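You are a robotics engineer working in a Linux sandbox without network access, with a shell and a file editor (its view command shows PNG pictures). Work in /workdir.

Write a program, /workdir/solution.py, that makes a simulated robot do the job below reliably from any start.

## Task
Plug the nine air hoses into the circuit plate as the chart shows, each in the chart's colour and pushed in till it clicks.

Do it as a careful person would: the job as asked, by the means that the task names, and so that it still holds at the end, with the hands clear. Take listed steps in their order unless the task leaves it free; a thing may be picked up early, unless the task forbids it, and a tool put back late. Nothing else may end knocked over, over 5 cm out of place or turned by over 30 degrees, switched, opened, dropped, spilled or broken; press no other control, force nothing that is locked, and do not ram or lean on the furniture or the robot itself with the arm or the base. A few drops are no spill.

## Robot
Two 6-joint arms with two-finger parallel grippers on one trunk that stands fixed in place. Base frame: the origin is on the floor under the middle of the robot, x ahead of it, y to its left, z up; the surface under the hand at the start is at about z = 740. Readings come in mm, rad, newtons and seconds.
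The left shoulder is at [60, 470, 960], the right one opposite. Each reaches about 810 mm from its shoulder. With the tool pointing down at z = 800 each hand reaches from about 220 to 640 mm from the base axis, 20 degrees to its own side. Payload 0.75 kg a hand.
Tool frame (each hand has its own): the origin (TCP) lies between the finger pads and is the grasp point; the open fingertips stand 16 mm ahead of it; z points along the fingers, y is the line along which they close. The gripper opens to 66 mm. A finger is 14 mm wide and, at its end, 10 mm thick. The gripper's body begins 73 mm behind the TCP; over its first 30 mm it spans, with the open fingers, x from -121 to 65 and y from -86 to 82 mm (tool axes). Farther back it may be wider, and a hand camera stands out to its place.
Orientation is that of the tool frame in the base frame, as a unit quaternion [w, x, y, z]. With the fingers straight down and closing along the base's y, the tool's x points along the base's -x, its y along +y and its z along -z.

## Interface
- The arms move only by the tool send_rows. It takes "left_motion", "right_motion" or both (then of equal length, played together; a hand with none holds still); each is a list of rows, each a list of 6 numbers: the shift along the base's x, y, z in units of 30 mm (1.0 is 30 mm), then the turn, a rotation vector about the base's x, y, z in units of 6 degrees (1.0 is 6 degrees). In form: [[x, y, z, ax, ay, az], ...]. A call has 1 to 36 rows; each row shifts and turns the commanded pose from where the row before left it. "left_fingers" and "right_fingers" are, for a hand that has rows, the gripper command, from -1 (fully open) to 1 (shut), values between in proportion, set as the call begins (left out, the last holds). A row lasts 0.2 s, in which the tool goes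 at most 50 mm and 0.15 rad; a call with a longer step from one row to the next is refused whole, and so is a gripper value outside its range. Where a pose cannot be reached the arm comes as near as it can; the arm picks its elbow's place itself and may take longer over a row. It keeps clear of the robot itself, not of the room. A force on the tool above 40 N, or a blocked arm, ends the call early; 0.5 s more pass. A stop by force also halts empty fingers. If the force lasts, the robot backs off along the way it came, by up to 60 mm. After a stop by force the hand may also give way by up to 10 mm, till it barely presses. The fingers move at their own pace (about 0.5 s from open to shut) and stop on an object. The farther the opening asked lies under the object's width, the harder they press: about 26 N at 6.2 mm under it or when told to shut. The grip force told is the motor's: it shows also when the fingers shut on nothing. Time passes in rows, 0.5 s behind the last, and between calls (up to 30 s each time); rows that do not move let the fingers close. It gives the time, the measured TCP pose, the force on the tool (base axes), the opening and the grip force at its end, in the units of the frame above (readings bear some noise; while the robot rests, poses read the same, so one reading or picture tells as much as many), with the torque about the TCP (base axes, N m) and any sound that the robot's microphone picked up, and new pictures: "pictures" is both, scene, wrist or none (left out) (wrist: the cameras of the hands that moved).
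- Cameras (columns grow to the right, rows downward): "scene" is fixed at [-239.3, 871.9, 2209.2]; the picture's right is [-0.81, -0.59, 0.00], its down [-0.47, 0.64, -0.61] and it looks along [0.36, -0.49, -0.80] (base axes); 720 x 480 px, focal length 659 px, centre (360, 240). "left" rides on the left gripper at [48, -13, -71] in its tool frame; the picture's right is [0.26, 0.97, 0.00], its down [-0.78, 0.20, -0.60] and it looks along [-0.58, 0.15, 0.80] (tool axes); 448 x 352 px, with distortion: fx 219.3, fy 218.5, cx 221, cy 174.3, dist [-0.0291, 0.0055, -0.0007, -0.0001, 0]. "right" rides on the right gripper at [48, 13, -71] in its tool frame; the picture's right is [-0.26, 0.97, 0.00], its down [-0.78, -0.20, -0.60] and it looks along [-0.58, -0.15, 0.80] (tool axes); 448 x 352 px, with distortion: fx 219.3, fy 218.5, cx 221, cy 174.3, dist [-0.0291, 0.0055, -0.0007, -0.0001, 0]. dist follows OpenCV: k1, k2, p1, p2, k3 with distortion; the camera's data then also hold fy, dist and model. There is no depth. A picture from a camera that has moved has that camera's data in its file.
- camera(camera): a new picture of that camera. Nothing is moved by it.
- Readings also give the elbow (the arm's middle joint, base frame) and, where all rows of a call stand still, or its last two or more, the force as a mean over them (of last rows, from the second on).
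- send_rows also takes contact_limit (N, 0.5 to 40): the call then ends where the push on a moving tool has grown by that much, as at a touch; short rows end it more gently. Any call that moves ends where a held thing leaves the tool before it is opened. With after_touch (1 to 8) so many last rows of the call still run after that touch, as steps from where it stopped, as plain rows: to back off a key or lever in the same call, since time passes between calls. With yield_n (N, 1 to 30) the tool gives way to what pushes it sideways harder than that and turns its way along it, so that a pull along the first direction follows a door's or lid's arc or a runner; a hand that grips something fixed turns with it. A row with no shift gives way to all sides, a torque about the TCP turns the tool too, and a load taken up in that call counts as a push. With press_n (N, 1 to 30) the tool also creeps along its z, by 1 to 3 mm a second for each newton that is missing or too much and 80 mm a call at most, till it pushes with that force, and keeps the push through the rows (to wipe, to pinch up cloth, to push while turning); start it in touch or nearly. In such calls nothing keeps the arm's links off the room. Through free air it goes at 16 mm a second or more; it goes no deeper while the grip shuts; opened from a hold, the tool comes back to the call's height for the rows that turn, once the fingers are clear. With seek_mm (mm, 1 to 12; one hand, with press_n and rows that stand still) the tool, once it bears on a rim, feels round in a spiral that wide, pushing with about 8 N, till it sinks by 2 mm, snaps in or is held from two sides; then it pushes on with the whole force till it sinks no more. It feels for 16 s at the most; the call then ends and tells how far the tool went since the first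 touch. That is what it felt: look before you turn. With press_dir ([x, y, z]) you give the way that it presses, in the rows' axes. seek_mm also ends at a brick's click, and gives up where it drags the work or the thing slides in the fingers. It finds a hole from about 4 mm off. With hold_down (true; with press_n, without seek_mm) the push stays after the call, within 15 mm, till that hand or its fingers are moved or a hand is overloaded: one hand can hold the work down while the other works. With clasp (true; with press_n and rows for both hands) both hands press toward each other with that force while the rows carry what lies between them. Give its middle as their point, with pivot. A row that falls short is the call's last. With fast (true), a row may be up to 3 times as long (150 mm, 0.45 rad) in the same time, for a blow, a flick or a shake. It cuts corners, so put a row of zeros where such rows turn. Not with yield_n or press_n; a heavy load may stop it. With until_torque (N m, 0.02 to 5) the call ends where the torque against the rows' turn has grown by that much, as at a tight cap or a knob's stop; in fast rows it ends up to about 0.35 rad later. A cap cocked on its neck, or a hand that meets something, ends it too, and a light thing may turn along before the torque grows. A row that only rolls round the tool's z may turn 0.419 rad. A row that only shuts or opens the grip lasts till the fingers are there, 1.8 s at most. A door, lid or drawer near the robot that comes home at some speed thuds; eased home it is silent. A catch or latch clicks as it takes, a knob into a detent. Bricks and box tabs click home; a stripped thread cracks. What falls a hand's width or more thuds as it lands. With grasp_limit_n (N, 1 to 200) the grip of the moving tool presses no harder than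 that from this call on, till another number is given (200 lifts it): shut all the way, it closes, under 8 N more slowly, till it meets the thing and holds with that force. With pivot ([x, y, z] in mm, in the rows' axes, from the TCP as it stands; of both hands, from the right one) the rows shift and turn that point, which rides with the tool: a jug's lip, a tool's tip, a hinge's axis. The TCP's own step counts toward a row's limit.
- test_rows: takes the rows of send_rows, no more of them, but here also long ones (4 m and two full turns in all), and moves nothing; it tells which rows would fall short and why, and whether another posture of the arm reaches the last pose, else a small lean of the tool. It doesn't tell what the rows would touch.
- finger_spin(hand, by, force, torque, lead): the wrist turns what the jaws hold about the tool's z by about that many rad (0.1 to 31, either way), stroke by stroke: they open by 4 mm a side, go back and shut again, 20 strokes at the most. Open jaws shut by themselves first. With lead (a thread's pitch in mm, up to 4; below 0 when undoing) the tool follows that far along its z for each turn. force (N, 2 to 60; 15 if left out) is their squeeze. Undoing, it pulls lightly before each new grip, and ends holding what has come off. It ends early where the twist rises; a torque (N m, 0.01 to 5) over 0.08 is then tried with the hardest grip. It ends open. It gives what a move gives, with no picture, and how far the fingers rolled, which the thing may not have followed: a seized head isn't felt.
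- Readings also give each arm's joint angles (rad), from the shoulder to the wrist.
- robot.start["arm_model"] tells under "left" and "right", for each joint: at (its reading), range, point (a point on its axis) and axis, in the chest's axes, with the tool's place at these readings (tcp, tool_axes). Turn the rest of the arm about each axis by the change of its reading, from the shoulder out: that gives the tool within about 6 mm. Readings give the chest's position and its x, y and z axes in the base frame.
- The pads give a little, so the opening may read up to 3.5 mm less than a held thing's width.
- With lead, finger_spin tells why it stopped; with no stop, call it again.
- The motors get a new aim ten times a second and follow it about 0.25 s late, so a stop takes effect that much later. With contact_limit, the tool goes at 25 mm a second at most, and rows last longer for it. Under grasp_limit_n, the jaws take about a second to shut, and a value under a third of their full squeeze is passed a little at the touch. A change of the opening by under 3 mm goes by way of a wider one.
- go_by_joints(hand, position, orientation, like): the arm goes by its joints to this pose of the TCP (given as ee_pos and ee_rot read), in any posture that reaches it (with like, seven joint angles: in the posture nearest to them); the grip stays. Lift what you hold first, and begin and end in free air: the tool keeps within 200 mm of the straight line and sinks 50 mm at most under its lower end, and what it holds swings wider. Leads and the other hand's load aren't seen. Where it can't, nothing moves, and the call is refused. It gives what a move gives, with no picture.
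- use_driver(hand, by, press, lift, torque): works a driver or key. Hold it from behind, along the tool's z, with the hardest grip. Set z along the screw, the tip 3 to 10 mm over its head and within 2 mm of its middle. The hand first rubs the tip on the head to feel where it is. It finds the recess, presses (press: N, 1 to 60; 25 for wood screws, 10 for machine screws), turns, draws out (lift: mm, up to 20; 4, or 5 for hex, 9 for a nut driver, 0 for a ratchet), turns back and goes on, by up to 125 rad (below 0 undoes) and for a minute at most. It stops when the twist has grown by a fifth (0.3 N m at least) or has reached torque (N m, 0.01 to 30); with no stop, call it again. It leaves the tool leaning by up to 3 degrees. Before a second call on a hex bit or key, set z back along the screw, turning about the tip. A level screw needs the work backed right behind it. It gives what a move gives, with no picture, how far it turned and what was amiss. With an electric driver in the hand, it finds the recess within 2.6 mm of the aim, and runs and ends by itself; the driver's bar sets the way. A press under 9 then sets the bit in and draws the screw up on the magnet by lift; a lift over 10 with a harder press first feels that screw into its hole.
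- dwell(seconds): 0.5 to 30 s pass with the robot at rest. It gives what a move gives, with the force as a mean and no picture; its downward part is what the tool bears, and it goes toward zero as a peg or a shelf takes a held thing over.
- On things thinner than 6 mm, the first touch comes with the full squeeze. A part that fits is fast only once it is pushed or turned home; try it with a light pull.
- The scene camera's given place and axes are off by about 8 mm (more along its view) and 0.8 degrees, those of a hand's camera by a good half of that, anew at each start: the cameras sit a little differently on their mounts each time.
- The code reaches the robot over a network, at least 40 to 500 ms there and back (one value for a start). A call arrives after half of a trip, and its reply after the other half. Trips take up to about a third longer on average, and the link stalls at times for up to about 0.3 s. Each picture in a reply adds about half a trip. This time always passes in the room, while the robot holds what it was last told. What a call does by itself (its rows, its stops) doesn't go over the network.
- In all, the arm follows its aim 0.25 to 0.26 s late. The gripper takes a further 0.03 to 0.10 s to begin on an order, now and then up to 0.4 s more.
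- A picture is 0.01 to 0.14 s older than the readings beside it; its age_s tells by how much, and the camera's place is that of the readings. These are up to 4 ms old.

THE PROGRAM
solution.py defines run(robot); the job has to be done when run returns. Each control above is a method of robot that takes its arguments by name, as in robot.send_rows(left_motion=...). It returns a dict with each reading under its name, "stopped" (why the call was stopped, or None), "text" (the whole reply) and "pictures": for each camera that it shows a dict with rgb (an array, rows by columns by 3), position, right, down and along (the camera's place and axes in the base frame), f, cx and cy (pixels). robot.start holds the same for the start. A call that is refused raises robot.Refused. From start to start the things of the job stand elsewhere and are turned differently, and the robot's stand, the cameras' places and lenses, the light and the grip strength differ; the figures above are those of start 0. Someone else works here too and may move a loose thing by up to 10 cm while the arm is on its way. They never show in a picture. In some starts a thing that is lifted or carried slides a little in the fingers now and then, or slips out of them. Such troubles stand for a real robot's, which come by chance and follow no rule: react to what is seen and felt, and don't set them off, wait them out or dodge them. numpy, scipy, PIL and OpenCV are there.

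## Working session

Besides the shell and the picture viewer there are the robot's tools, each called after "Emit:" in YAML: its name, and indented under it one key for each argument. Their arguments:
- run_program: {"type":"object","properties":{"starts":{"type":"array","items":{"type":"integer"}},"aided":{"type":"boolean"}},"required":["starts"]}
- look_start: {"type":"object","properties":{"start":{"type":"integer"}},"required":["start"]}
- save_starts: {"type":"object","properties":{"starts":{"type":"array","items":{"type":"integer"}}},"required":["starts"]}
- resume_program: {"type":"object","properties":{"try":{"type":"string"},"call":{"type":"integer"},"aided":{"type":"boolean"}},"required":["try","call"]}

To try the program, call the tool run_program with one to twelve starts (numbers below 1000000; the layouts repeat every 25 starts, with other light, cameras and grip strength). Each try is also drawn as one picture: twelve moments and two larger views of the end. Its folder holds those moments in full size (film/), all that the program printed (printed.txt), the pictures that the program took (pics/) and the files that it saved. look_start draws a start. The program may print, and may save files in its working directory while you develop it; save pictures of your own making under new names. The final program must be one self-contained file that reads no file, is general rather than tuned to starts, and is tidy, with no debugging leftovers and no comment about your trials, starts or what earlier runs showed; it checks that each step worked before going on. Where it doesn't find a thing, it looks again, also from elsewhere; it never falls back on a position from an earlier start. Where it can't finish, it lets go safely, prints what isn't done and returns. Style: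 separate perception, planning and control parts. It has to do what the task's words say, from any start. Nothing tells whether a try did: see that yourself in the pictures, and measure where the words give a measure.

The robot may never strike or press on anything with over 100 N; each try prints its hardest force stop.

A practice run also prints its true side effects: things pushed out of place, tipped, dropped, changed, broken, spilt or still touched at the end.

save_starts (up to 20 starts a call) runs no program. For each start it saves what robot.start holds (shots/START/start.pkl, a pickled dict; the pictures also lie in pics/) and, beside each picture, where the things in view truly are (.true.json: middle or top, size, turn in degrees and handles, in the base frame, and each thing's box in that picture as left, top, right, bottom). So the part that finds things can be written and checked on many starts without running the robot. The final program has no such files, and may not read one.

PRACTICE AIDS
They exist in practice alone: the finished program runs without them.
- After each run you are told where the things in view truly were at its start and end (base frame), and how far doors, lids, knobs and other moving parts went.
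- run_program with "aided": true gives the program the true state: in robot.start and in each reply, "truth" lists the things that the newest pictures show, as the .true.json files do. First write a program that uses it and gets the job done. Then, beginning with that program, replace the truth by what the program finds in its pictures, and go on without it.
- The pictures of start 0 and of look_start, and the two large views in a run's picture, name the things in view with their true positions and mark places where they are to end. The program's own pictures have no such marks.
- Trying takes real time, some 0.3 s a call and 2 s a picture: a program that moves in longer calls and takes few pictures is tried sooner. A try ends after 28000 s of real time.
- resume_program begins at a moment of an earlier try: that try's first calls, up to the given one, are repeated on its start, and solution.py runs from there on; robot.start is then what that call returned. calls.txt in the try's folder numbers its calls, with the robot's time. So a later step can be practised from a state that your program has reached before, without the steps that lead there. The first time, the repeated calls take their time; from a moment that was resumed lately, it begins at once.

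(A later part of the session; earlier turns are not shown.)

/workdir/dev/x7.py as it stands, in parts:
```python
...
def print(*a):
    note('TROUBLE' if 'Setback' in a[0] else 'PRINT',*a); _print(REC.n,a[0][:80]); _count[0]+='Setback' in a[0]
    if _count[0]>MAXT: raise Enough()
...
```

Emit:
run_program:
  starts: [120,121,134,137]
  aided: true

```text
start 120: the program ran to its end; ended at 2505 s after 1167 calls; force stops 2, the hardest at 46 N; side effects: none; picture: runs/035_start120/film.png
truly, at the start (base frame, mm): air hose middle [580.0, 256.0, 744.0]; hose plug middle [456.0, 324.0, 747.0], turned -129.0 degrees; hose plug middle [720.0, 222.0, 747.0], turned -99.0 degrees; air hose middle [484.0, 272.0, 745.0]; hose plug middle [355.0, 321.0, 747.0], turned -101.0 degrees; hose plug middle [544.0, 163.0, 750.0], turned 179.0 degrees; air hose middle [423.0, 260.0, 746.0]; hose plug middle [282.0, 237.0, 747.0], turned -87.0 degrees; hose plug middle [550.0, 325.0, 748.0], turned -49.0 degrees; air hose middle [495.0, 157.0, 743.0]; hose plug middle [376.0, 149.0, 747.0], turned -94.0 degrees; hose plug middle [613.0, 165.0, 747.0], turned -94.0 degrees; air hose middle [424.0, 155.0, 744.0]; hose plug middle [310.0, 193.0, 747.0], turned -111.0 degrees; hose plug middle [537.0, 115.0, 747.0], turned -108.0 degrees; air hose middle [422.0, -393.0, 743.0]
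truly, at the end (base frame, mm): air hose middle [406.0, -208.0, 861.0]; hose plug middle [342.0, -162.0, 805.0], turned -10.0 degrees; hose plug middle [449.0, -291.0, 805.0], turned 142.0 degrees; air hose middle [388.0, -128.0, 883.0]; hose plug middle [342.0, -120.0, 806.0], turned -35.0 degrees; hose plug middle [411.0, -120.0, 806.0], turned 46.0 degrees; air hose middle [326.0, -21.0, 880.0]; hose plug middle [342.0, -78.0, 805.0], turned 51.0 degrees; hose plug middle [342.0, 14.0, 805.0], turned -142.0 degrees; air hose middle [403.0, -19.0, 869.0]; hose plug middle [387.0, 14.0, 805.0], turned -118.0 degrees; hose plug middle [425.0, -55.0, 805.0], turned 22.0 degrees; air hose middle [450.0, -236.0, 828.0]; hose plug middle [448.0, -248.0, 805.0], turned -126.0 degrees; hose plug middle [425.0, -185.0, 805.0], turned 108.0 degrees; air hose middle [536.0, 56.0, 869.0]
63 drop ('A2', 'C1')
135 drop ('B2', 'C2')
255 Setback: the plug does not click into B2
284 Setback: the fingers have missed the plug
314 Setback: the fingers have missed the plug
405 drop ('V2', 'B1')
499 drop ('V4', 'A1')
523 Setback: the hanging plug is not in view
532 Setback: a move has failed: stopped in row 10 (left hand): the force on the tool
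542 Setback: a move has failed: stopped in row 15 (left hand): the force on the tool
649 drop ('R2', 'V12')
739 drop ('P3', 'R1')
774 Setback: the fingers have missed the plug
923 drop ('P2', 'V1')
1010 drop ('S2', 'V14')
1116 drop ('P1', 'S1')
1167 All nine hoses are plugged in.

start 121: the program ran to its end; ended at 5426 s after 2642 calls; force stops 6, the hardest at 47 N; side effects: none; picture: runs/035_start121/film.png
truly, at the start (base frame, mm): air hose middle [487.0, 278.0, 744.0]; hose plug middle [357.0, 343.0, 747.0], turned -117.0 degrees; hose plug middle [622.0, 225.0, 747.0], turned -107.0 degrees; air hose middle [378.0, 328.0, 743.0]; hose plug middle [233.0, 344.0, 747.0], turned -96.0 degrees; hose plug middle [522.0, 312.0, 747.0], turned -96.0 degrees; air hose middle [401.0, 279.0, 745.0]; hose plug middle [256.0, 281.0, 747.0], turned -91.0 degrees; hose plug middle [547.0, 279.0, 748.0], turned -90.0 degrees; air hose middle [502.0, 267.0, 743.0]; hose plug middle [387.0, 238.0, 747.0], turned -80.0 degrees; hose plug middle [617.0, 299.0, 747.0], turned -81.0 degrees; air hose middle [403.0, 183.0, 743.0]; hose plug middle [283.0, 177.0, 747.0], turned -87.0 degrees; hose plug middle [523.0, 190.0, 747.0], turned -87.0 degrees; air hose middle [498.0, -366.0, 743.0]
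truly, at the end (base frame, mm): air hose middle [330.0, -201.0, 817.0]; hose plug middle [293.0, -112.0, 805.0], turned -144.0 degrees; hose plug middle [396.0, -308.0, 752.0], turned 180.0 degrees; air hose middle [379.0, 331.0, 743.0]; hose plug middle [235.0, 345.0, 747.0], turned -91.0 degrees; hose plug middle [524.0, 312.0, 747.0], turned -96.0 degrees; air hose middle [274.0, -92.0, 808.0]; hose plug middle [360.0, -70.0, 805.0], turned 15.0 degrees; air hose middle [381.0, -179.0, 841.0]; hose plug middle [375.0, -134.0, 805.0], turned -114.0 degrees; hose plug middle [398.0, -197.0, 805.0], turned 40.0 degrees; air hose middle [381.0, 2.0, 810.0]; hose plug middle [338.0, 63.0, 806.0], turned -145.0 degrees; hose plug middle [367.0, -49.0, 787.0], turned -74.0 degrees; air hose middle [498.0, -53.0, 864.0]; hose plug middle [467.0, -59.0, 806.0], turned -114.0 degrees
the tool 
807 Setback: a move has failed: stopped in row 7 (left hand): the force on the tool 
908 Setback: the plug does not click into A2
915 Setback: a move has failed: the way is out of reach
993 Setback: no way found to take the loose red hose
1029 Setback: no way found to take the loose red hose
1065 Setback: no way found to take the loose red hose
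1101 Setback: no way found to take the loose red hose
1137 Setback: no way found to take the loose red hose
1173 Setback: no way found to take the loose red hose
1209 Setback: no way found to take the loose red hose
1245 Setback: no way found to take the loose red hose
1281 Setback: no way found to take the loose red hose
1317 Setback: no way found to take the loose red hose
1353 Setback: no way found to take the loose red hose
1389 Setback: no way found to take the loose red hose
1418 Setback: the fingers have missed the plug
1432 Setback: the hanging plug is not in view
1445 Setback: the hanging plug is not in view
1480 drop ('R2', 'V12')
1594 drop ('P3', 'R1')
1632 Setback: no way found to take the loose blue hose
1668 Setback: no way found to take the loose blue hose
1704 Setback: no way found to take the loose blue hose
1740 Setback: no way found to take the loose blue hose
1776 Setback: no way found to take the loose blue hose
1812 Setback: no way found to take the loose blue hose
1848 Setback: no way found to take the loose blue hose
1884 Setback: no way found to take the loose blue hose
1920 Setback: no way found to take the loose blue hose
1956 Setback: no way found to take the loose blue hose
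1992 Setback: no way found to take the loose blue hose
2028 Setback: no way found to take the loose blue hose
2073 drop ('P2', 'V1')
2111 Setback: no way found to take the loose blue hose
2147 Setback: no way found to take the loose blue hose
2183 Setback: no way found to take the loose blue hose
2219 Setback: no way found to take the loose blue hose
2255 Setback: no way found to take the loose blue hose
2291 Setback: no way found to take the loose blue hose
2327 Setback: no way found to take the loose blue hose
2363 Setback: no way found to take the loose blue hose
2399 Setback: no way found to take the loose blue hose
2435 Setback: no way found to take the loose blue hose
2471 Setback: no way found to take the loose blue hose
2507 Setback: no way found to take the loose blue hose
2551 drop ('S2', 'V14')
2598 Setback: the fingers have missed the plug
2638 Setback: no way found to take the loose yellow hose

start 134: the program ran to its end; ended at 4697 s after 2463 calls; force stops 6, the hardest at 55 N; side effects: none; picture: runs/035_start134/film.png
truly, at the start (base frame, mm): air hose middle [547.0, 399.0, 743.0]; hose plug middle [402.0, 411.0, 747.0], turned -95.0 degrees; hose plug middle [692.0, 387.0, 747.0], turned -95.0 degrees; air hose middle [502.0, 307.0, 743.0]; hose plug middle [357.0, 308.0, 747.0], turned -90.0 degrees; hose plug middle [648.0, 305.0, 747.0], turned -91.0 degrees; air hose middle [459.0, 272.0, 743.0]; hose plug middle [313.0, 269.0, 747.0], turned -89.0 degrees; hose plug middle [604.0, 274.0, 747.0], turned -89.0 degrees; air hose middle [445.0, 213.0, 743.0]; hose plug middle [325.0, 212.0, 747.0], turned -90.0 degrees; hose plug middle [565.0, 214.0, 747.0], turned -90.0 degrees; air hose middle [518.0,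 193.0, 743.0]; hose plug middle [398.0, 199.0, 747.0], turned -93.0 degrees; hose plug middle [638.0, 187.0, 747.0], turned -93.0 degrees; air hose middle [492.0, -336.0, 743.0]
truly, at the end (base frame, mm): air hose middle [417.0, -146.0, 848.0]; hose plug middle [344.0, -112.0, 806.0], turned -161.0 degrees; hose plug middle [449.0, -240.0, 805.0], turned 158.0 degrees; air hose middle [341.0, 19.0, 881.0]; hose plug middle [343.0, -28.0, 806.0], turned -97.0 degrees; hose plug middle [342.0, 63.0, 805.0], turned 54.0 degrees; air hose middle [381.0, -95.0, 842.0]; hose plug middle [342.0, -69.0, 805.0], turned -49.0 degrees; hose plug middle [411.0, -70.0, 805.0], turned 49.0 degrees; air hose middle [469.0, -134.0, 812.0]; hose plug middle [449.0, -196.0, 807.0], turned -26.0 degrees; hose plug middle [479.0, -141.0, 765.0], turned 23.0 degrees; air hose middle [386.0, 23.0, 859.0]; hose plug middle [424.0, -6.0, 805.0], turned -131.0 degrees; hose plug middle [387.0, 63.0, 805.0], turned -65.0 degrees; air hose middle [538.0, 92.0, 865.0]
: stopped in row 4 (left hand): the force on the tool 
841 Setback: a move has failed: the way is out of reach
846 Setback: a move has failed: stopped in row 5 (right hand): the force on the tool
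850 Setback: a move has failed: the way is out of reach
866 Setback: the hanging plug is not in view
884 Setback: the fingers have missed the plug
888 Setback: a move has failed: stopped in row 7 (right hand): the force on the tool
947 drop ('P3', 'R1')
994 Setback: a move has failed: the way is out of reach
1069 drop ('P2', 'V1')
1109 Setback: the fingers have missed the plug
1128 Setback: the fingers have missed the plug
1145 Setback: the fingers have missed the plug
1162 Setback: the fingers have missed the plug
1181 Setback: the fingers have missed the plug
1198 Setback: the fingers have missed the plug
1218 Setback: the fingers have missed the plug
1315 drop ('S2', 'V14')
1407 drop ('P1', 'S1')
1440 Setback: a move has failed: stopped in row 7 (left hand): the force on the tool 
1482 Setback: the fingers have missed the plug
1552 Setback: the fingers have missed the plug
1619 Setback: no way found to take the loose yellow hose
1655 Setback: no way found to take the loose yellow hose
1691 Setback: no way found to take the loose yellow hose
1727 Setback: no way found to take the loose yellow hose
1763 Setback: no way found to take the loose yellow hose
1799 Setback: no way found to take the loose yellow hose
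1835 Setback: no way found to take the loose yellow hose
1871 Setback: no way found to take the loose yellow hose
1907 Setback: no way found to take the loose yellow hose
1943 Setback: no way found to take the loose yellow hose
1979 Setback: no way found to take the loose yellow hose
2015 Setback: no way found to take the loose yellow hose
2051 Setback: no way found to take the loose yellow hose
2087 Setback: no way found to take the loose yellow hose
2123 Setback: no way found to take the loose yellow hose
2159 Setback: no way found to take the loose yellow hose
2195 Setback: no way found to take the loose yellow hose
2231 Setback: no way found to take the loose yellow hose
2267 Setback: no way found to take the loose yellow hose
2303 Setback: no way found to take the loose yellow hose
2339 Setback: no way found to take the loose yellow hose
2375 Setback: no way found to take the loose yellow hose
2411 Setback: no way found to take the loose yellow hose
2447 Setback: no way found to take the loose yellow hose
2455 Not done: the yellow hose from R2 to V12.

start 137: the program ran to its end; ended at 5155 s after 2526 calls; force stops 5, the hardest at 55 N; side effects: none; picture: runs/035_start137/film.png
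truly, at the start (base frame, mm): air hose middle [442.0, 385.0, 743.0]; hose plug middle [297.0, 372.0, 747.0], turned -85.0 degrees; hose plug middle [587.0, 398.0, 747.0], turned -85.0 degrees; air hose middle [530.0, 338.0, 743.0]; hose plug middle [388.0, 306.0, 747.0], turned -81.0 degrees; hose plug middle [670.0, 376.0, 747.0], turned -75.0 degrees; air hose middle [445.0, 298.0, 743.0]; hose plug middle [300.0, 290.0, 747.0], turned -87.0 degrees; hose plug middle [590.0, 305.0, 747.0], turned -87.0 degrees; air hose middle [465.0, 251.0, 743.0]; hose plug middle [345.0, 242.0, 747.0], turned -86.0 degrees; hose plug middle [584.0, 260.0, 747.0], turned -86.0 degrees; air hose middle [353.0, 185.0, 743.0]; hose plug middle [233.0, 194.0, 747.0], turned -94.0 degrees; hose plug middle [473.0, 176.0, 747.0], turned -94.0 degrees; air hose middle [490.0, -382.0, 744.0]
truly, at the end (base frame, mm): air hose middle [294.0, 22.0, 882.0]; hose plug middle [293.0, -28.0, 806.0], turned -178.0 degrees; air hose middle [271.0, -212.0, 796.0]; hose plug middle [294.0, -113.0, 805.0], turned 165.0 degrees; hose plug middle [323.0, -293.0, 747.0], turned 92.0 degrees; air hose middle [281.0, -45.0, 794.0]; hose plug middle [362.0, -70.0, 806.0], turned -125.0 degrees; hose plug middle [215.0, 28.0, 747.0], turned 158.0 degrees; air hose middle [399.0, -172.0, 853.0]; hose plug middle [400.0, -198.0, 805.0], turned 45.0 degrees; hose plug middle [374.0, -134.0, 805.0], turned 37.0 degrees; air hose middle [373.0, 22.0, 864.0]; hose plug middle [338.0, 63.0, 806.0], turned -145.0 degrees; hose plug middle [374.0, -7.0, 805.0], turned 158.0 degrees; air hose middle [492.0, -37.0, 871.0]; hose plug middle [468.0, -59.0, 806.0], turned 53.0 degrees
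back: a move has failed: the way is out of reach
787 Setback: a move has failed: the way is out of reach
801 Setback: a move has failed: the way is out of reach
849 Setback: the fingers have missed the plug
890 drop ('R2', 'V12')
916 Setback: the hanging plug is not in view
928 Setback: the hanging plug is not in view
940 Setback: the hanging plug is not in view
949 Setback: a move has failed: the way is out of reach
968 Setback: the hanging plug is not in view
985 Setback: the hanging plug is not in view
1019 Setback: a move has failed: stopped in row 11 (right hand): the force on the too
1036 Setback: the hanging plug is not in view
1056 Setback: a move has failed: stopped in row 8 (left hand): the held thing left th
1173 drop ('P3', 'R1')
1211 Setback: no way found to take the loose blue hose
1247 Setback: no way found to take the loose blue hose
1283 Setback: no way found to take the loose blue hose
1319 Setback: no way found to take the loose blue hose
1362 Setback: the fingers have missed the plug
1406 Setback: a move has failed: stopped in row 11 (right hand): the force on the too
1446 Setback: no way found to take the loose blue hose
1489 Setback: the fingers have missed the plug
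1530 Setback: no way found to take the loose blue hose
1566 Setback: no way found to take the loose blue hose
1602 Setback: no way found to take the loose blue hose
1638 Setback: no way found to take the loose blue hose
1680 drop ('P2', 'V1')
1718 Setback: no way found to take the loose blue hose
1754 Setback: no way found to take the loose blue hose
1790 Setback: no way found to take the loose blue hose
1826 Setback: no way found to take the loose blue hose
1862 Setback: no way found to take the loose blue hose
1898 Setback: no way found to take the loose blue hose
1934 Setback: no way found to take the loose blue hose
1970 Setback: no way found to take the loose blue hose
2004 Setback: the fingers have missed the plug
2044 Setback: no way found to take the loose blue hose
2089 Setback: the fingers have missed the plug
2129 Setback: no way found to take the loose blue hose
2173 drop ('S2', 'V14')
2301 drop ('P1', 'S1')
2318 Setback: the fingers have missed the plug
2368 Setback: the fingers have missed the plug
2379 Setback: a move has failed: the way is out of reach
2391 Setback: a move has failed: the way is out of reach
2402 Setback: a move has failed: the way is out of reach
2473 Setback: the fingers have missed the plug
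2520 Setback: the fingers have missed the plug
```

```bash
cd /workdir; export OMP_NUM_THREADS=1 OPENBLAS_NUM_THREADS=1; cat > dev/t95.py <<'E'
import re,glob,sys
for f in sorted(glob.glob(f'runs/{sys.argv[1]}_*/log.txt')):
    L=open(f).read().split('\n'); n=0; line=''; last=None; cnt=0
    def add(s):
        global line,last,cnt
        if s==last and s.startswith('NOWAY'): cnt+=1; return
        if cnt: line+=f'x{cnt+1}'
        cnt=0; last=s; line+=' '+s
    print(f[5:17])
    for l in L:
        m=re.match(r'(\d+) ',l)
        if m: n=int(m[1])
        if '>> begin' in l:
            if line: print('  ',line)
            line=f'@{n} '+re.sub(r"[(',)]",'',l.split('begin ')[1]); cnt=0
        if 'FORCED' in l: add('DROP')
        if '# retrieve' in l: add(f"[{n}:{'L' if ' left ' in l else 'R'}{'neck' if 'q0.00 ang' in l.split('] q')[1][:9] or l.count('q0.00')==2 else 'barrel'}]")
        if 'TROUBLE' in l:
            t=l.split('Setback: ')[1]
            add('NOWAY' if 'no way found to take' in t else f'{n}:'+('miss' if 'missed' in t else 'FORCE' if 'force' in t else 'reach' if 'reach' in t else 'unseen' if 'not in view' in t else 'lost' if 'left the' in t else t[:22].replace(' ','_')))
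        if "'pop'" in l: add(f'{n}:POP')
        if '>> hand_over' in l and 'DROP' in line: add('ho')
        if 'SEATED' in l: add('ok'+l.split()[2])
    print('  ',line)
E
python3 dev/t95.py 035
```

```text
035_start120
   @24 red A2 C1 okC1 DROP [71:Lbarrel] okA2
   @95 red B2 C2 okC2 DROP [158:Rbarrel] 255:the_plug_does_not_clic ho ho 284:miss ho ho 314:miss ho ho okB2
   @362 red V2 B1 okB1 DROP [428:Rbarrel] okV2
   @456 red V4 A1 okA1 DROP [507:Rneck] ho 523:unseen ho 532:FORCE ho 542:FORCE ho okV4
   @587 yellow R2 V12 okV12 DROP [657:Lneck] ho okR2
   @701 blue P3 R1 okR1 DROP [767:Rneck] 774:miss [799:Rneck] ho ho ho okP3
   @883 blue P2 V1 okV1 DROP [931:Rneck] ho okP2
   @969 yellow S2 V14 okV14 DROP [1038:Rneck] ho okS2
   @1074 blue P1 S1 okP1 DROP [1124:Lneck] ho okS1
035_start121
   @24 red A2 C1 okC1 DROP [70:Rneck] ho okA2
   @117 red B2 C2 okC2 DROP [181:Lneck] ho okB2
   @224 red V2 B1 okB1 DROP [289:Lneck] ho okV2
   @326 red V4 A1 okA1 DROP [380:Rneck] ho 393:FORCE ho 403:reach ho 419:a_move_has_failed:_sto ho 432:unseen ho 454:a_move_has_failed:_sto ho 467:reach ho 481:FORCE ho 500:reach ho 519:miss ho 534:a_move_has_failed:_sto ho 543:POP 560:miss ho 578:unseen
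   @591 red A2 C1 [626:Lneck] 633:miss [677:Lneck] 684:miss [703:Lneck] 710:miss [738:Lneck] 745:miss [788:Lneck] 800:FORCE 807:FORCE 908:the_plug_does_not_clic 915:reach okA2
   @958 red A2 C1 NOWAY
   @1390 yellow R2 V12 1418:miss 1432:unseen 1445:unseen okV12 DROP [1503:Rbarrel] okR2
   @1553 blue P3 R1 okP3 DROP NOWAY
   @2029 blue P2 V1 okV1 DROP NOWAY
   @2508 yellow S2 V14 okS2 DROP [2589:Lneck] 2598:miss NOWAY
035_start134
   @24 red A2 C1 okC1 DROP [91:Rneck] ho 111:unseen ho 125:reach ho 151:miss ho okA2
   @185 red B2 C2 okC2 DROP [264:Lneck] 272:POP ho okB2
   @309 red A2 C1 [334:Lbarrel] 343:miss [374:Lneck] okA2
   @410 red V2 B1 okB1 DROP [484:Lneck] ho okV2
   @527 red V4 A1 okV4 DROP [592:Lneck] ho okA1
   @629 yellow R2 V12 okR2 DROP [687:Lneck] ho 705:unseen ho 717:unseen ho 737:reach ho 755:reach ho 773:a_move_has_failed:_sto ho 793:reach ho 814:unseen 820:FORCE ho 822:FORCE ho 841:reach 846:FORCE ho 850:reach ho 866:unseen ho 884:miss 888:FORCE
   @891 blue P3 R1 okR1 DROP [970:Lneck] ho 994:reach ho okP3
   @1027 blue P2 V1 okV1 DROP [1087:Rbarrel] ho 1109:miss ho 1128:miss ho 1145:miss ho 1162:miss ho 1181:miss ho 1198:miss ho 1218:miss ho ho okP2
   @1271 yellow S2 V14 okV14 DROP [1338:Lbarrel] okS2
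   @1363 blue P1 S1 okP1 DROP [1435:Lbarrel] 1440:FORCE [1475:Lneck] 1482:miss [1517:Lneck] ho ho 1552:miss ho okS1
   @1584 yellow R2 V12 NOWAY
   @2016 yellow R2 V12
035_start137
   @24 red A2 C1 okC1 DROP [95:Rneck] 103:miss [113:Rneck] ho 137:a_move_has_failed:_sto ho 165:miss ho 176:POP 177:FORCE ho 194:unseen ho 206:unseen ho 218:unseen ho 230:unseen ho okA2 okC1
   @290 red B2 C2 okC2 DROP [353:Lneck] ho okB2
   @390 red V2 B1 okB1 DROP [457:Rbarrel] okV2
   @483 red V4 A1 516:unseen 544:miss 570:miss okA1 DROP NOWAY [683:Rneck] ho 706:unseen ho 718:unseen ho 733:FORCE ho 744:reach ho 757:unseen ho 773:POP 774:reach ho 787:reach ho 801:reach
   @821 yellow R2 V12 849:miss okR2 DROP [898:Rneck] ho 916:unseen ho 928:unseen ho 940:unseen ho 949:reach ho 968:unseen ho 985:unseen ho ho 1014:POP 1019:FORCE ho 1036:unseen ho 1056:lost ho okR2 okV12
   @1123 blue P3 R1 okP3 DROP NOWAYx4 [1355:Rbarrel] 1362:miss [1401:Rbarrel] 1406:FORCE NOWAY [1482:Rbarrel] 1489:miss NOWAY
   @1639 blue P2 V1 okV1 DROP NOWAYx8 [1996:Rneck] 2004:miss NOWAY [2080:Rneck] 2089:miss NOWAY
   @2130 yellow S2 V14 okS2 DROP [2206:Rneck] ho okV14
   @2243 blue P1 S1 okP1 DROP [2309:Rneck] 2318:miss [2348:Rneck] ho 2368:miss ho 2379:reach ho 2391:reach ho 2402:reach ho ho okS1
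   @2451 red V4 A1 [2466:Lneck] 2473:miss [2513:Lneck] 2520:miss
```

```bash
cd /workdir; export OMP_NUM_THREADS=1 OPENBLAS_NUM_THREADS=1; awk '/^376 /,/^420 /' runs/035_start121/log.txt | cut -c1-210;  awk '/^683 /,/^738 /' runs/035_start134/log.txt | grep -v send_rows| cut -c1-170
```

```text
376 send_rows t=762.7 left n=11 p=[369.0, 60.4, 952.2] F=[-4.8, 7.0, -1.9] w=66.2 {'left_fingers': -1.0}  
377 camera {'camera': 'left'}
378 send_rows t=764.9 left n=6 p=[387.6, 127.5, 951.9] F=[5.5, -7.8, -0.2] w=66.2   
379 camera {'camera': 'left'}
380 send_rows t=767.7 left n=9 p=[322.8, 330.6, 1030.6] F=[4.9, -3.1, 1.8] w=66.2   
   # loose [381.8 -79.8 790.7] ax[ 0.78 -0.33 -0.53] q0.79 ang 124.0 True False
   # cost 16.6 merit 0.77 [381.8 -79.8 790.7] ax[ 0.78 -0.33 -0.53] q0.79 ang 124.0 False [[365. -73. 802.]
 [366. -54. 829.]
 [371. -36. 854.]
 [390. -15. 868.]
 [415.   4. 869.]
 [439.  22. 857.]
 [450.  31. 830.]]
   # retrieve [362.6 -82.5 787.4] ax[-0.07 -0.56 -0.82] q0.00 ang -175.4 right [40.5  0.  33.4] ax[0.81 0.   0.59] q0.00 ang 54.0 [ 1.06  0.52  1.72 -0.62  0.58  0.51]
381 send_rows t=774.2 right n=13 p=[320.4, -65.6, 909.9] F=[-2.5, -5.8, 0.3] w=28.4 {'right_fingers': 0.1515151515151515}  
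382 send_rows t=777.1 right n=11 p=[352.4, -57.3, 865.1] F=[-3.8, -6.3, 1.4] w=28.4   
383 camera {'camera': 'right'}
   # look right
384 send_rows t=780.2 right n=10 p=[361.3, -51.9, 845.2] F=[-3.9, -5.3, 1.4] w=28.4   
385 camera {'camera': 'right'}
   # look right
   # >> settle right
386 send_rows t=781.8 right n=3 p=[363.4, -50.4, 837.4] F=[-3.1, -5.9, 2.4] w=28.4   
   # left [ 0.51 -0.43 -1.01 -0.1  -0.13 -0.05]
   # >> close right
387 send_rows t=783.3 right n=3 p=[364.9, -50.3, 837.8] F=[-3.5, -5.4, 1.4] w=2.6 {'right_fingers': 1.0}  
   # expected [41.9  1.1 34. ] ax[0.81 0.   0.58] q0.00 ang 54.2 got [41.  -0.5 34.3] ax[ 0.81 -0.    0.59] q0.00 ang 54.0
388 send_rows t=785.8 right n=9 p=[375.6, -38.8, 889.8] F=[-0.5, 0.3, -5.2] w=2.6   
   # CHECKPOINT 388 388
   # >> hand_over
389 send_rows t=791.1 right n=12 p=[374.6, 30.3, 896.1] F=[0.6, 0.4, 2.4] w=2.6   
390 send_rows t=796.5 left n=21 p=[387.5, 128.8, 905.0] F=[0.0, 0.2, 2.2] w=66.2 {'left_fingers': -1.0}  
391 camera {'camera': 'left'}
   # hanging [388.1  28.3 840.9] ax[ 0.93 -0.24 -0.29] q0.56 ang 107.5
392 send_rows t=800.6 left n=17 p=[390.2, 100.0, 852.9] F=[-0.3, 2.7, 1.5] w=66.2  stopped in row 15 (left hand): the force on the tool passed its limit at 47 N (the readings are from after the 
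393 send_rows t=804.1 left n=14 p=[384.8, 126.6, 904.1] F=[-0.7, -0.6, -4.9] w=66.2   
   # TROUBLE Setback: a move has failed: stopped in row 15 (left hand): the force on the tool passed its limit at 47 N (the readings are from after the stop); the commanded pose is now the measured one
   # >> regroup
394 dwell t=805.8  {'seconds': 1.0}  
395 send_rows t=807.1 left n=3 p=[385.3, 126.2, 905.1] F=[-0.3, 0.4, -5.0] w=66.2 {'left_fingers': -1.0}  
396 send_rows t=809.2 left n=7 p=[377.0, 171.5, 942.0] F=[5.5, -2.5, -3.1] w=66.2   
397 send_rows t=815.0 left n=23 p=[321.3, 329.7, 1031.9] F=[0.7, -0.2, -3.2] w=66.2   
398 go_by_joints t=815.9 left n=0 p=[323.5, 330.5, 1032.4] F=[-0.2, 0.3, 1.5] w=66.2 {'hand': 'left', 'position': [325.3718460158493, 329.4244922300888, 1034.2853805537604], 'orientation': [0.08745823936923561,
   # CHECKPOINT 398 398
   # >> hand_over
399 send_rows t=822.8 right n=22 p=[393.0, -6.6, 905.3] F=[8.1, 6.1, -3.7] w=2.6   
400 send_rows t=827.0 left n=16 p=[327.4, 59.1, 903.1] F=[0.3, 0.3, 1.4] w=66.2 {'left_fingers': -1.0}  
401 camera {'camera': 'left'}
   # hanging [415.1  -6.8 846.5] ax[ 0.73  0.17 -0.67] q0.90 ang 132.5
402 send_rows t=830.3 left n=11 p=[383.5, 25.8, 851.9] F=[-2.2, 7.2, 7.6] w=66.2   {'left hand out of reach, approached as far as the arm can': "row 10 (row 10: the arm would meet the robot's body; short by 6.0
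403 send_rows t=833.3 left n=10 p=[325.5, 57.5, 893.6] F=[1.9, -5.9, -4.3] w=66.2   {'the left forearm leant on something, up to 14 N': ''}
   # TROUBLE Setback: a move has failed: the way is out of reach
   # >> regroup
404 dwell t=835.0  {'seconds': 1.0}  
405 send_rows t=836.3 left n=3 p=[325.2, 58.0, 893.6] F=[1.8, -4.8, -4.0] w=66.2 {'left_fingers': -1.0}  
406 send_rows t=838.5 left n=7 p=[285.5, 88.1, 918.6] F=[3.0, -6.0, -3.3] w=66.2   
407 send_rows t=840.9 left n=16 p=[294.1, 69.2, 962.2] F=[-0.9, -0.8, -2.1] w=66.2   {'left hand out of reach, approached as far as the arm can': "row 5 (row 5: the arm can't take that pose from this posture; s
408 go_by_joints t=842.1 left n=0 p=[300.9, 85.1, 989.9] F=[-0.3, -1.0, -3.5] w=66.2 {'hand': 'left', 'position': [303.12473070312285, 82.50974522357524, 1007.4943628953579], 'orientation': [0.31119893354400247
409 send_rows t=845.2 left n=12 p=[322.4, 329.9, 1031.3] F=[0.6, -1.0, -3.4] w=66.2   
   # CHECKPOINT 409 409
   # >> hand_over
410 send_rows t=852.6 right n=14 p=[387.8, -6.8, 902.4] F=[6.0, 7.4, -3.5] w=2.6   
411 send_rows t=857.4 left n=17 p=[374.5, 89.1, 906.8] F=[1.5, -1.5, 1.8] w=66.2 {'left_fingers': -1.0}  
412 camera {'camera': 'left'}
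   # hanging [405.3  -4.  845.2] ax[ 0.74 -0.09 -0.67] q0.77 ang 132.3
413 send_rows t=861.6 left n=14 p=[391.7, 43.3, 846.8] F=[-2.8, 4.2, 6.3] w=66.2   
414 camera {'camera': 'left'}
   # hanging [406.9  -9.  844.6] ax[ 0.56  0.33 -0.76] q0.94 ang 143.6
415 send_rows t=865.5 left n=11 p=[423.6, 24.6, 840.3] F=[-7.4, 20.0, -2.3] w=66.2   
416 camera {'camera': 'left'}
   # hanging [444.9 -35.5 842.6] ax[ 0.6   0.37 -0.71] q0.94 ang 139.8
417 dwell t=867.9  {'seconds': 1.0}  
418 send_rows t=869.7 left n=7 p=[445.1, 4.7, 835.2] F=[-1.5, 0.2, -1.7] w=65.9  stopped in row 6 (right hand): the arm was blocked (hand on the other arm); the commanded pose is now the meas 
419 send_rows t=871.4 left n=5 p=[423.7, 25.0, 838.9] F=[4.9, -6.8, -4.7] w=65.7   
   # TROUBLE Setback: a move has failed: stopped in row 6 (right hand): the arm was blocked (hand on the other arm); the commanded pose is now the measured one
   # >> regroup
420 dwell t=873.1  {'seconds': 1.0}  
684 camera {'camera': 'right'}
686 camera {'camera': 'right'}
   # loose [419.3 -95.7 794.9] ax[ 0.84 -0.47 -0.28] q0.82 ang 108.2 False False
   # cost 15.74 merit 0.91 [419.3 -95.7 794.9] ax[ 0.84 -0.47 -0.28] q0.82 ang 108.2 False [[ 401.  -85.  801.]
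 [ 390.  -95.  825.]
 [ 396. -114.  850.]
 [ 406. -134.  873.]
 [ 425. -157.  881.]
 [ 440. -180.  866.]
 [ 448. -193.  839.]]
   # loose [ 704.8 -169.4  861.7] ax[ 0.79  0.17 -0.58] q0.91 ang 126.3 True True
   # retrieve [387.6 -65.3 784.9] ax[-0.06  0.59 -0.81] q0.00 ang -176.0 left [40.5  0.  33.4] ax[0.81 0.   0.59] q0.00 ang 54.0 [ 1.09  1.02  0.73 -0.19  1.03 -0.06]
690 camera {'camera': 'left'}
   # look left
692 camera {'camera': 'left'}
   # look left
   # >> settle left
   # left [-0.65 -0.2   0.53 -0.27  0.3   0.42]
   # >> close left
   # expected [40.1 -1.1 31.8] ax[ 0.81 -0.01  0.59] q0.00 ang 54.1 got [40.2 -1.1 32.9] ax[ 0.81 -0.01  0.59] q0.00 ang 53.9
   # CHECKPOINT 697 697
   # >> hand_over
700 camera {'camera': 'right'}
   # hanging None
701 dwell t=1334.3  {'seconds': 1.5}  
702 camera {'camera': 'right'}
   # hanging None
703 dwell t=1336.9  {'seconds': 1.5}  
704 camera {'camera': 'right'}
   # hanging None
705 dwell t=1339.6  {'seconds': 1.5}  
   # TROUBLE Setback: the hanging plug is not in view
   # >> regroup
706 dwell t=1341.2  {'seconds': 1.0}  
   # CHECKPOINT 709 709
   # >> hand_over
712 camera {'camera': 'right'}
   # hanging None
713 dwell t=1361.4  {'seconds': 1.5}  
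714 camera {'camera': 'right'}
   # hanging None
715 dwell t=1364.0  {'seconds': 1.5}  
716 camera {'camera': 'right'}
   # hanging None
717 dwell t=1366.5  {'seconds': 1.5}  
   # TROUBLE Setback: the hanging plug is not in view
   # >> regroup
718 dwell t=1368.1  {'seconds': 1.0}  
   # CHECKPOINT 721 721
   # >> hand_over
724 camera {'camera': 'right'}
   # hanging [ 400.2 -181.5  866. ] ax[ 0.79 -0.35 -0.51] q0.98 ang 122.9
726 camera {'camera': 'right'}
   # hanging [ 401.1 -180.9  868.2] ax[ 0.61 -0.66 -0.44] q0.90 ang 125.8
728 camera {'camera': 'right'}
   # hanging [ 428.3 -165.6  868. ] ax[ 0.64 -0.59 -0.49] q0.98 ang 127.1
729 dwell t=1393.2  {'seconds': 1.0}  
731 camera {'camera': 'right'}
   # hanging [ 442.2 -157.7  869.9] ax[ 0.51 -0.75 -0.43] q1.00 ang 130.3
732 dwell t=1397.2  {'seconds': 1.0}  
734 camera {'camera': 'right'}
   # hanging [ 462.2 -145.2  871.9] ax[ 0.61 -0.66 -0.45] q0.92 ang 126.3
735 dwell t=1402.2  {'seconds': 1.0}  
   # TROUBLE Setback: a move has failed: the way is out of reach
   # >> regroup
738 dwell t=1406.4  {'seconds': 1.0}  
```

```bash
cd /workdir; ls; wc -l src/*.py; cat dev/mk.sh; ls runs | tail -20
```

```text
__pycache__
dev
pics
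runs
shots
solution.py
src
start0
v
   236 src/a_geometry.py
   284 src/b_ports.py
   325 src/c_plugs.py
   696 src/d_plan.py
   246 src/e_control.py
   699 src/f_job.py
  2486 total
#!/bin/bash
cd /workdir; (cat src/[a-z]_*.py dev/rec.py dev/$1.py; echo "RESUME=None;ONE=False;MAXT=12"; echo "$2") > solution.py; python3 -m py_compile solution.py
031_start98
031_start99
032_start91
033_start97
034_start100
034_start101
034_start103
034_start104
034_start105
034_start106
034_start107
034_start108
034_start109
034_start111
034_start112
034_start118
035_start120
035_start121
035_start134
035_start137
```

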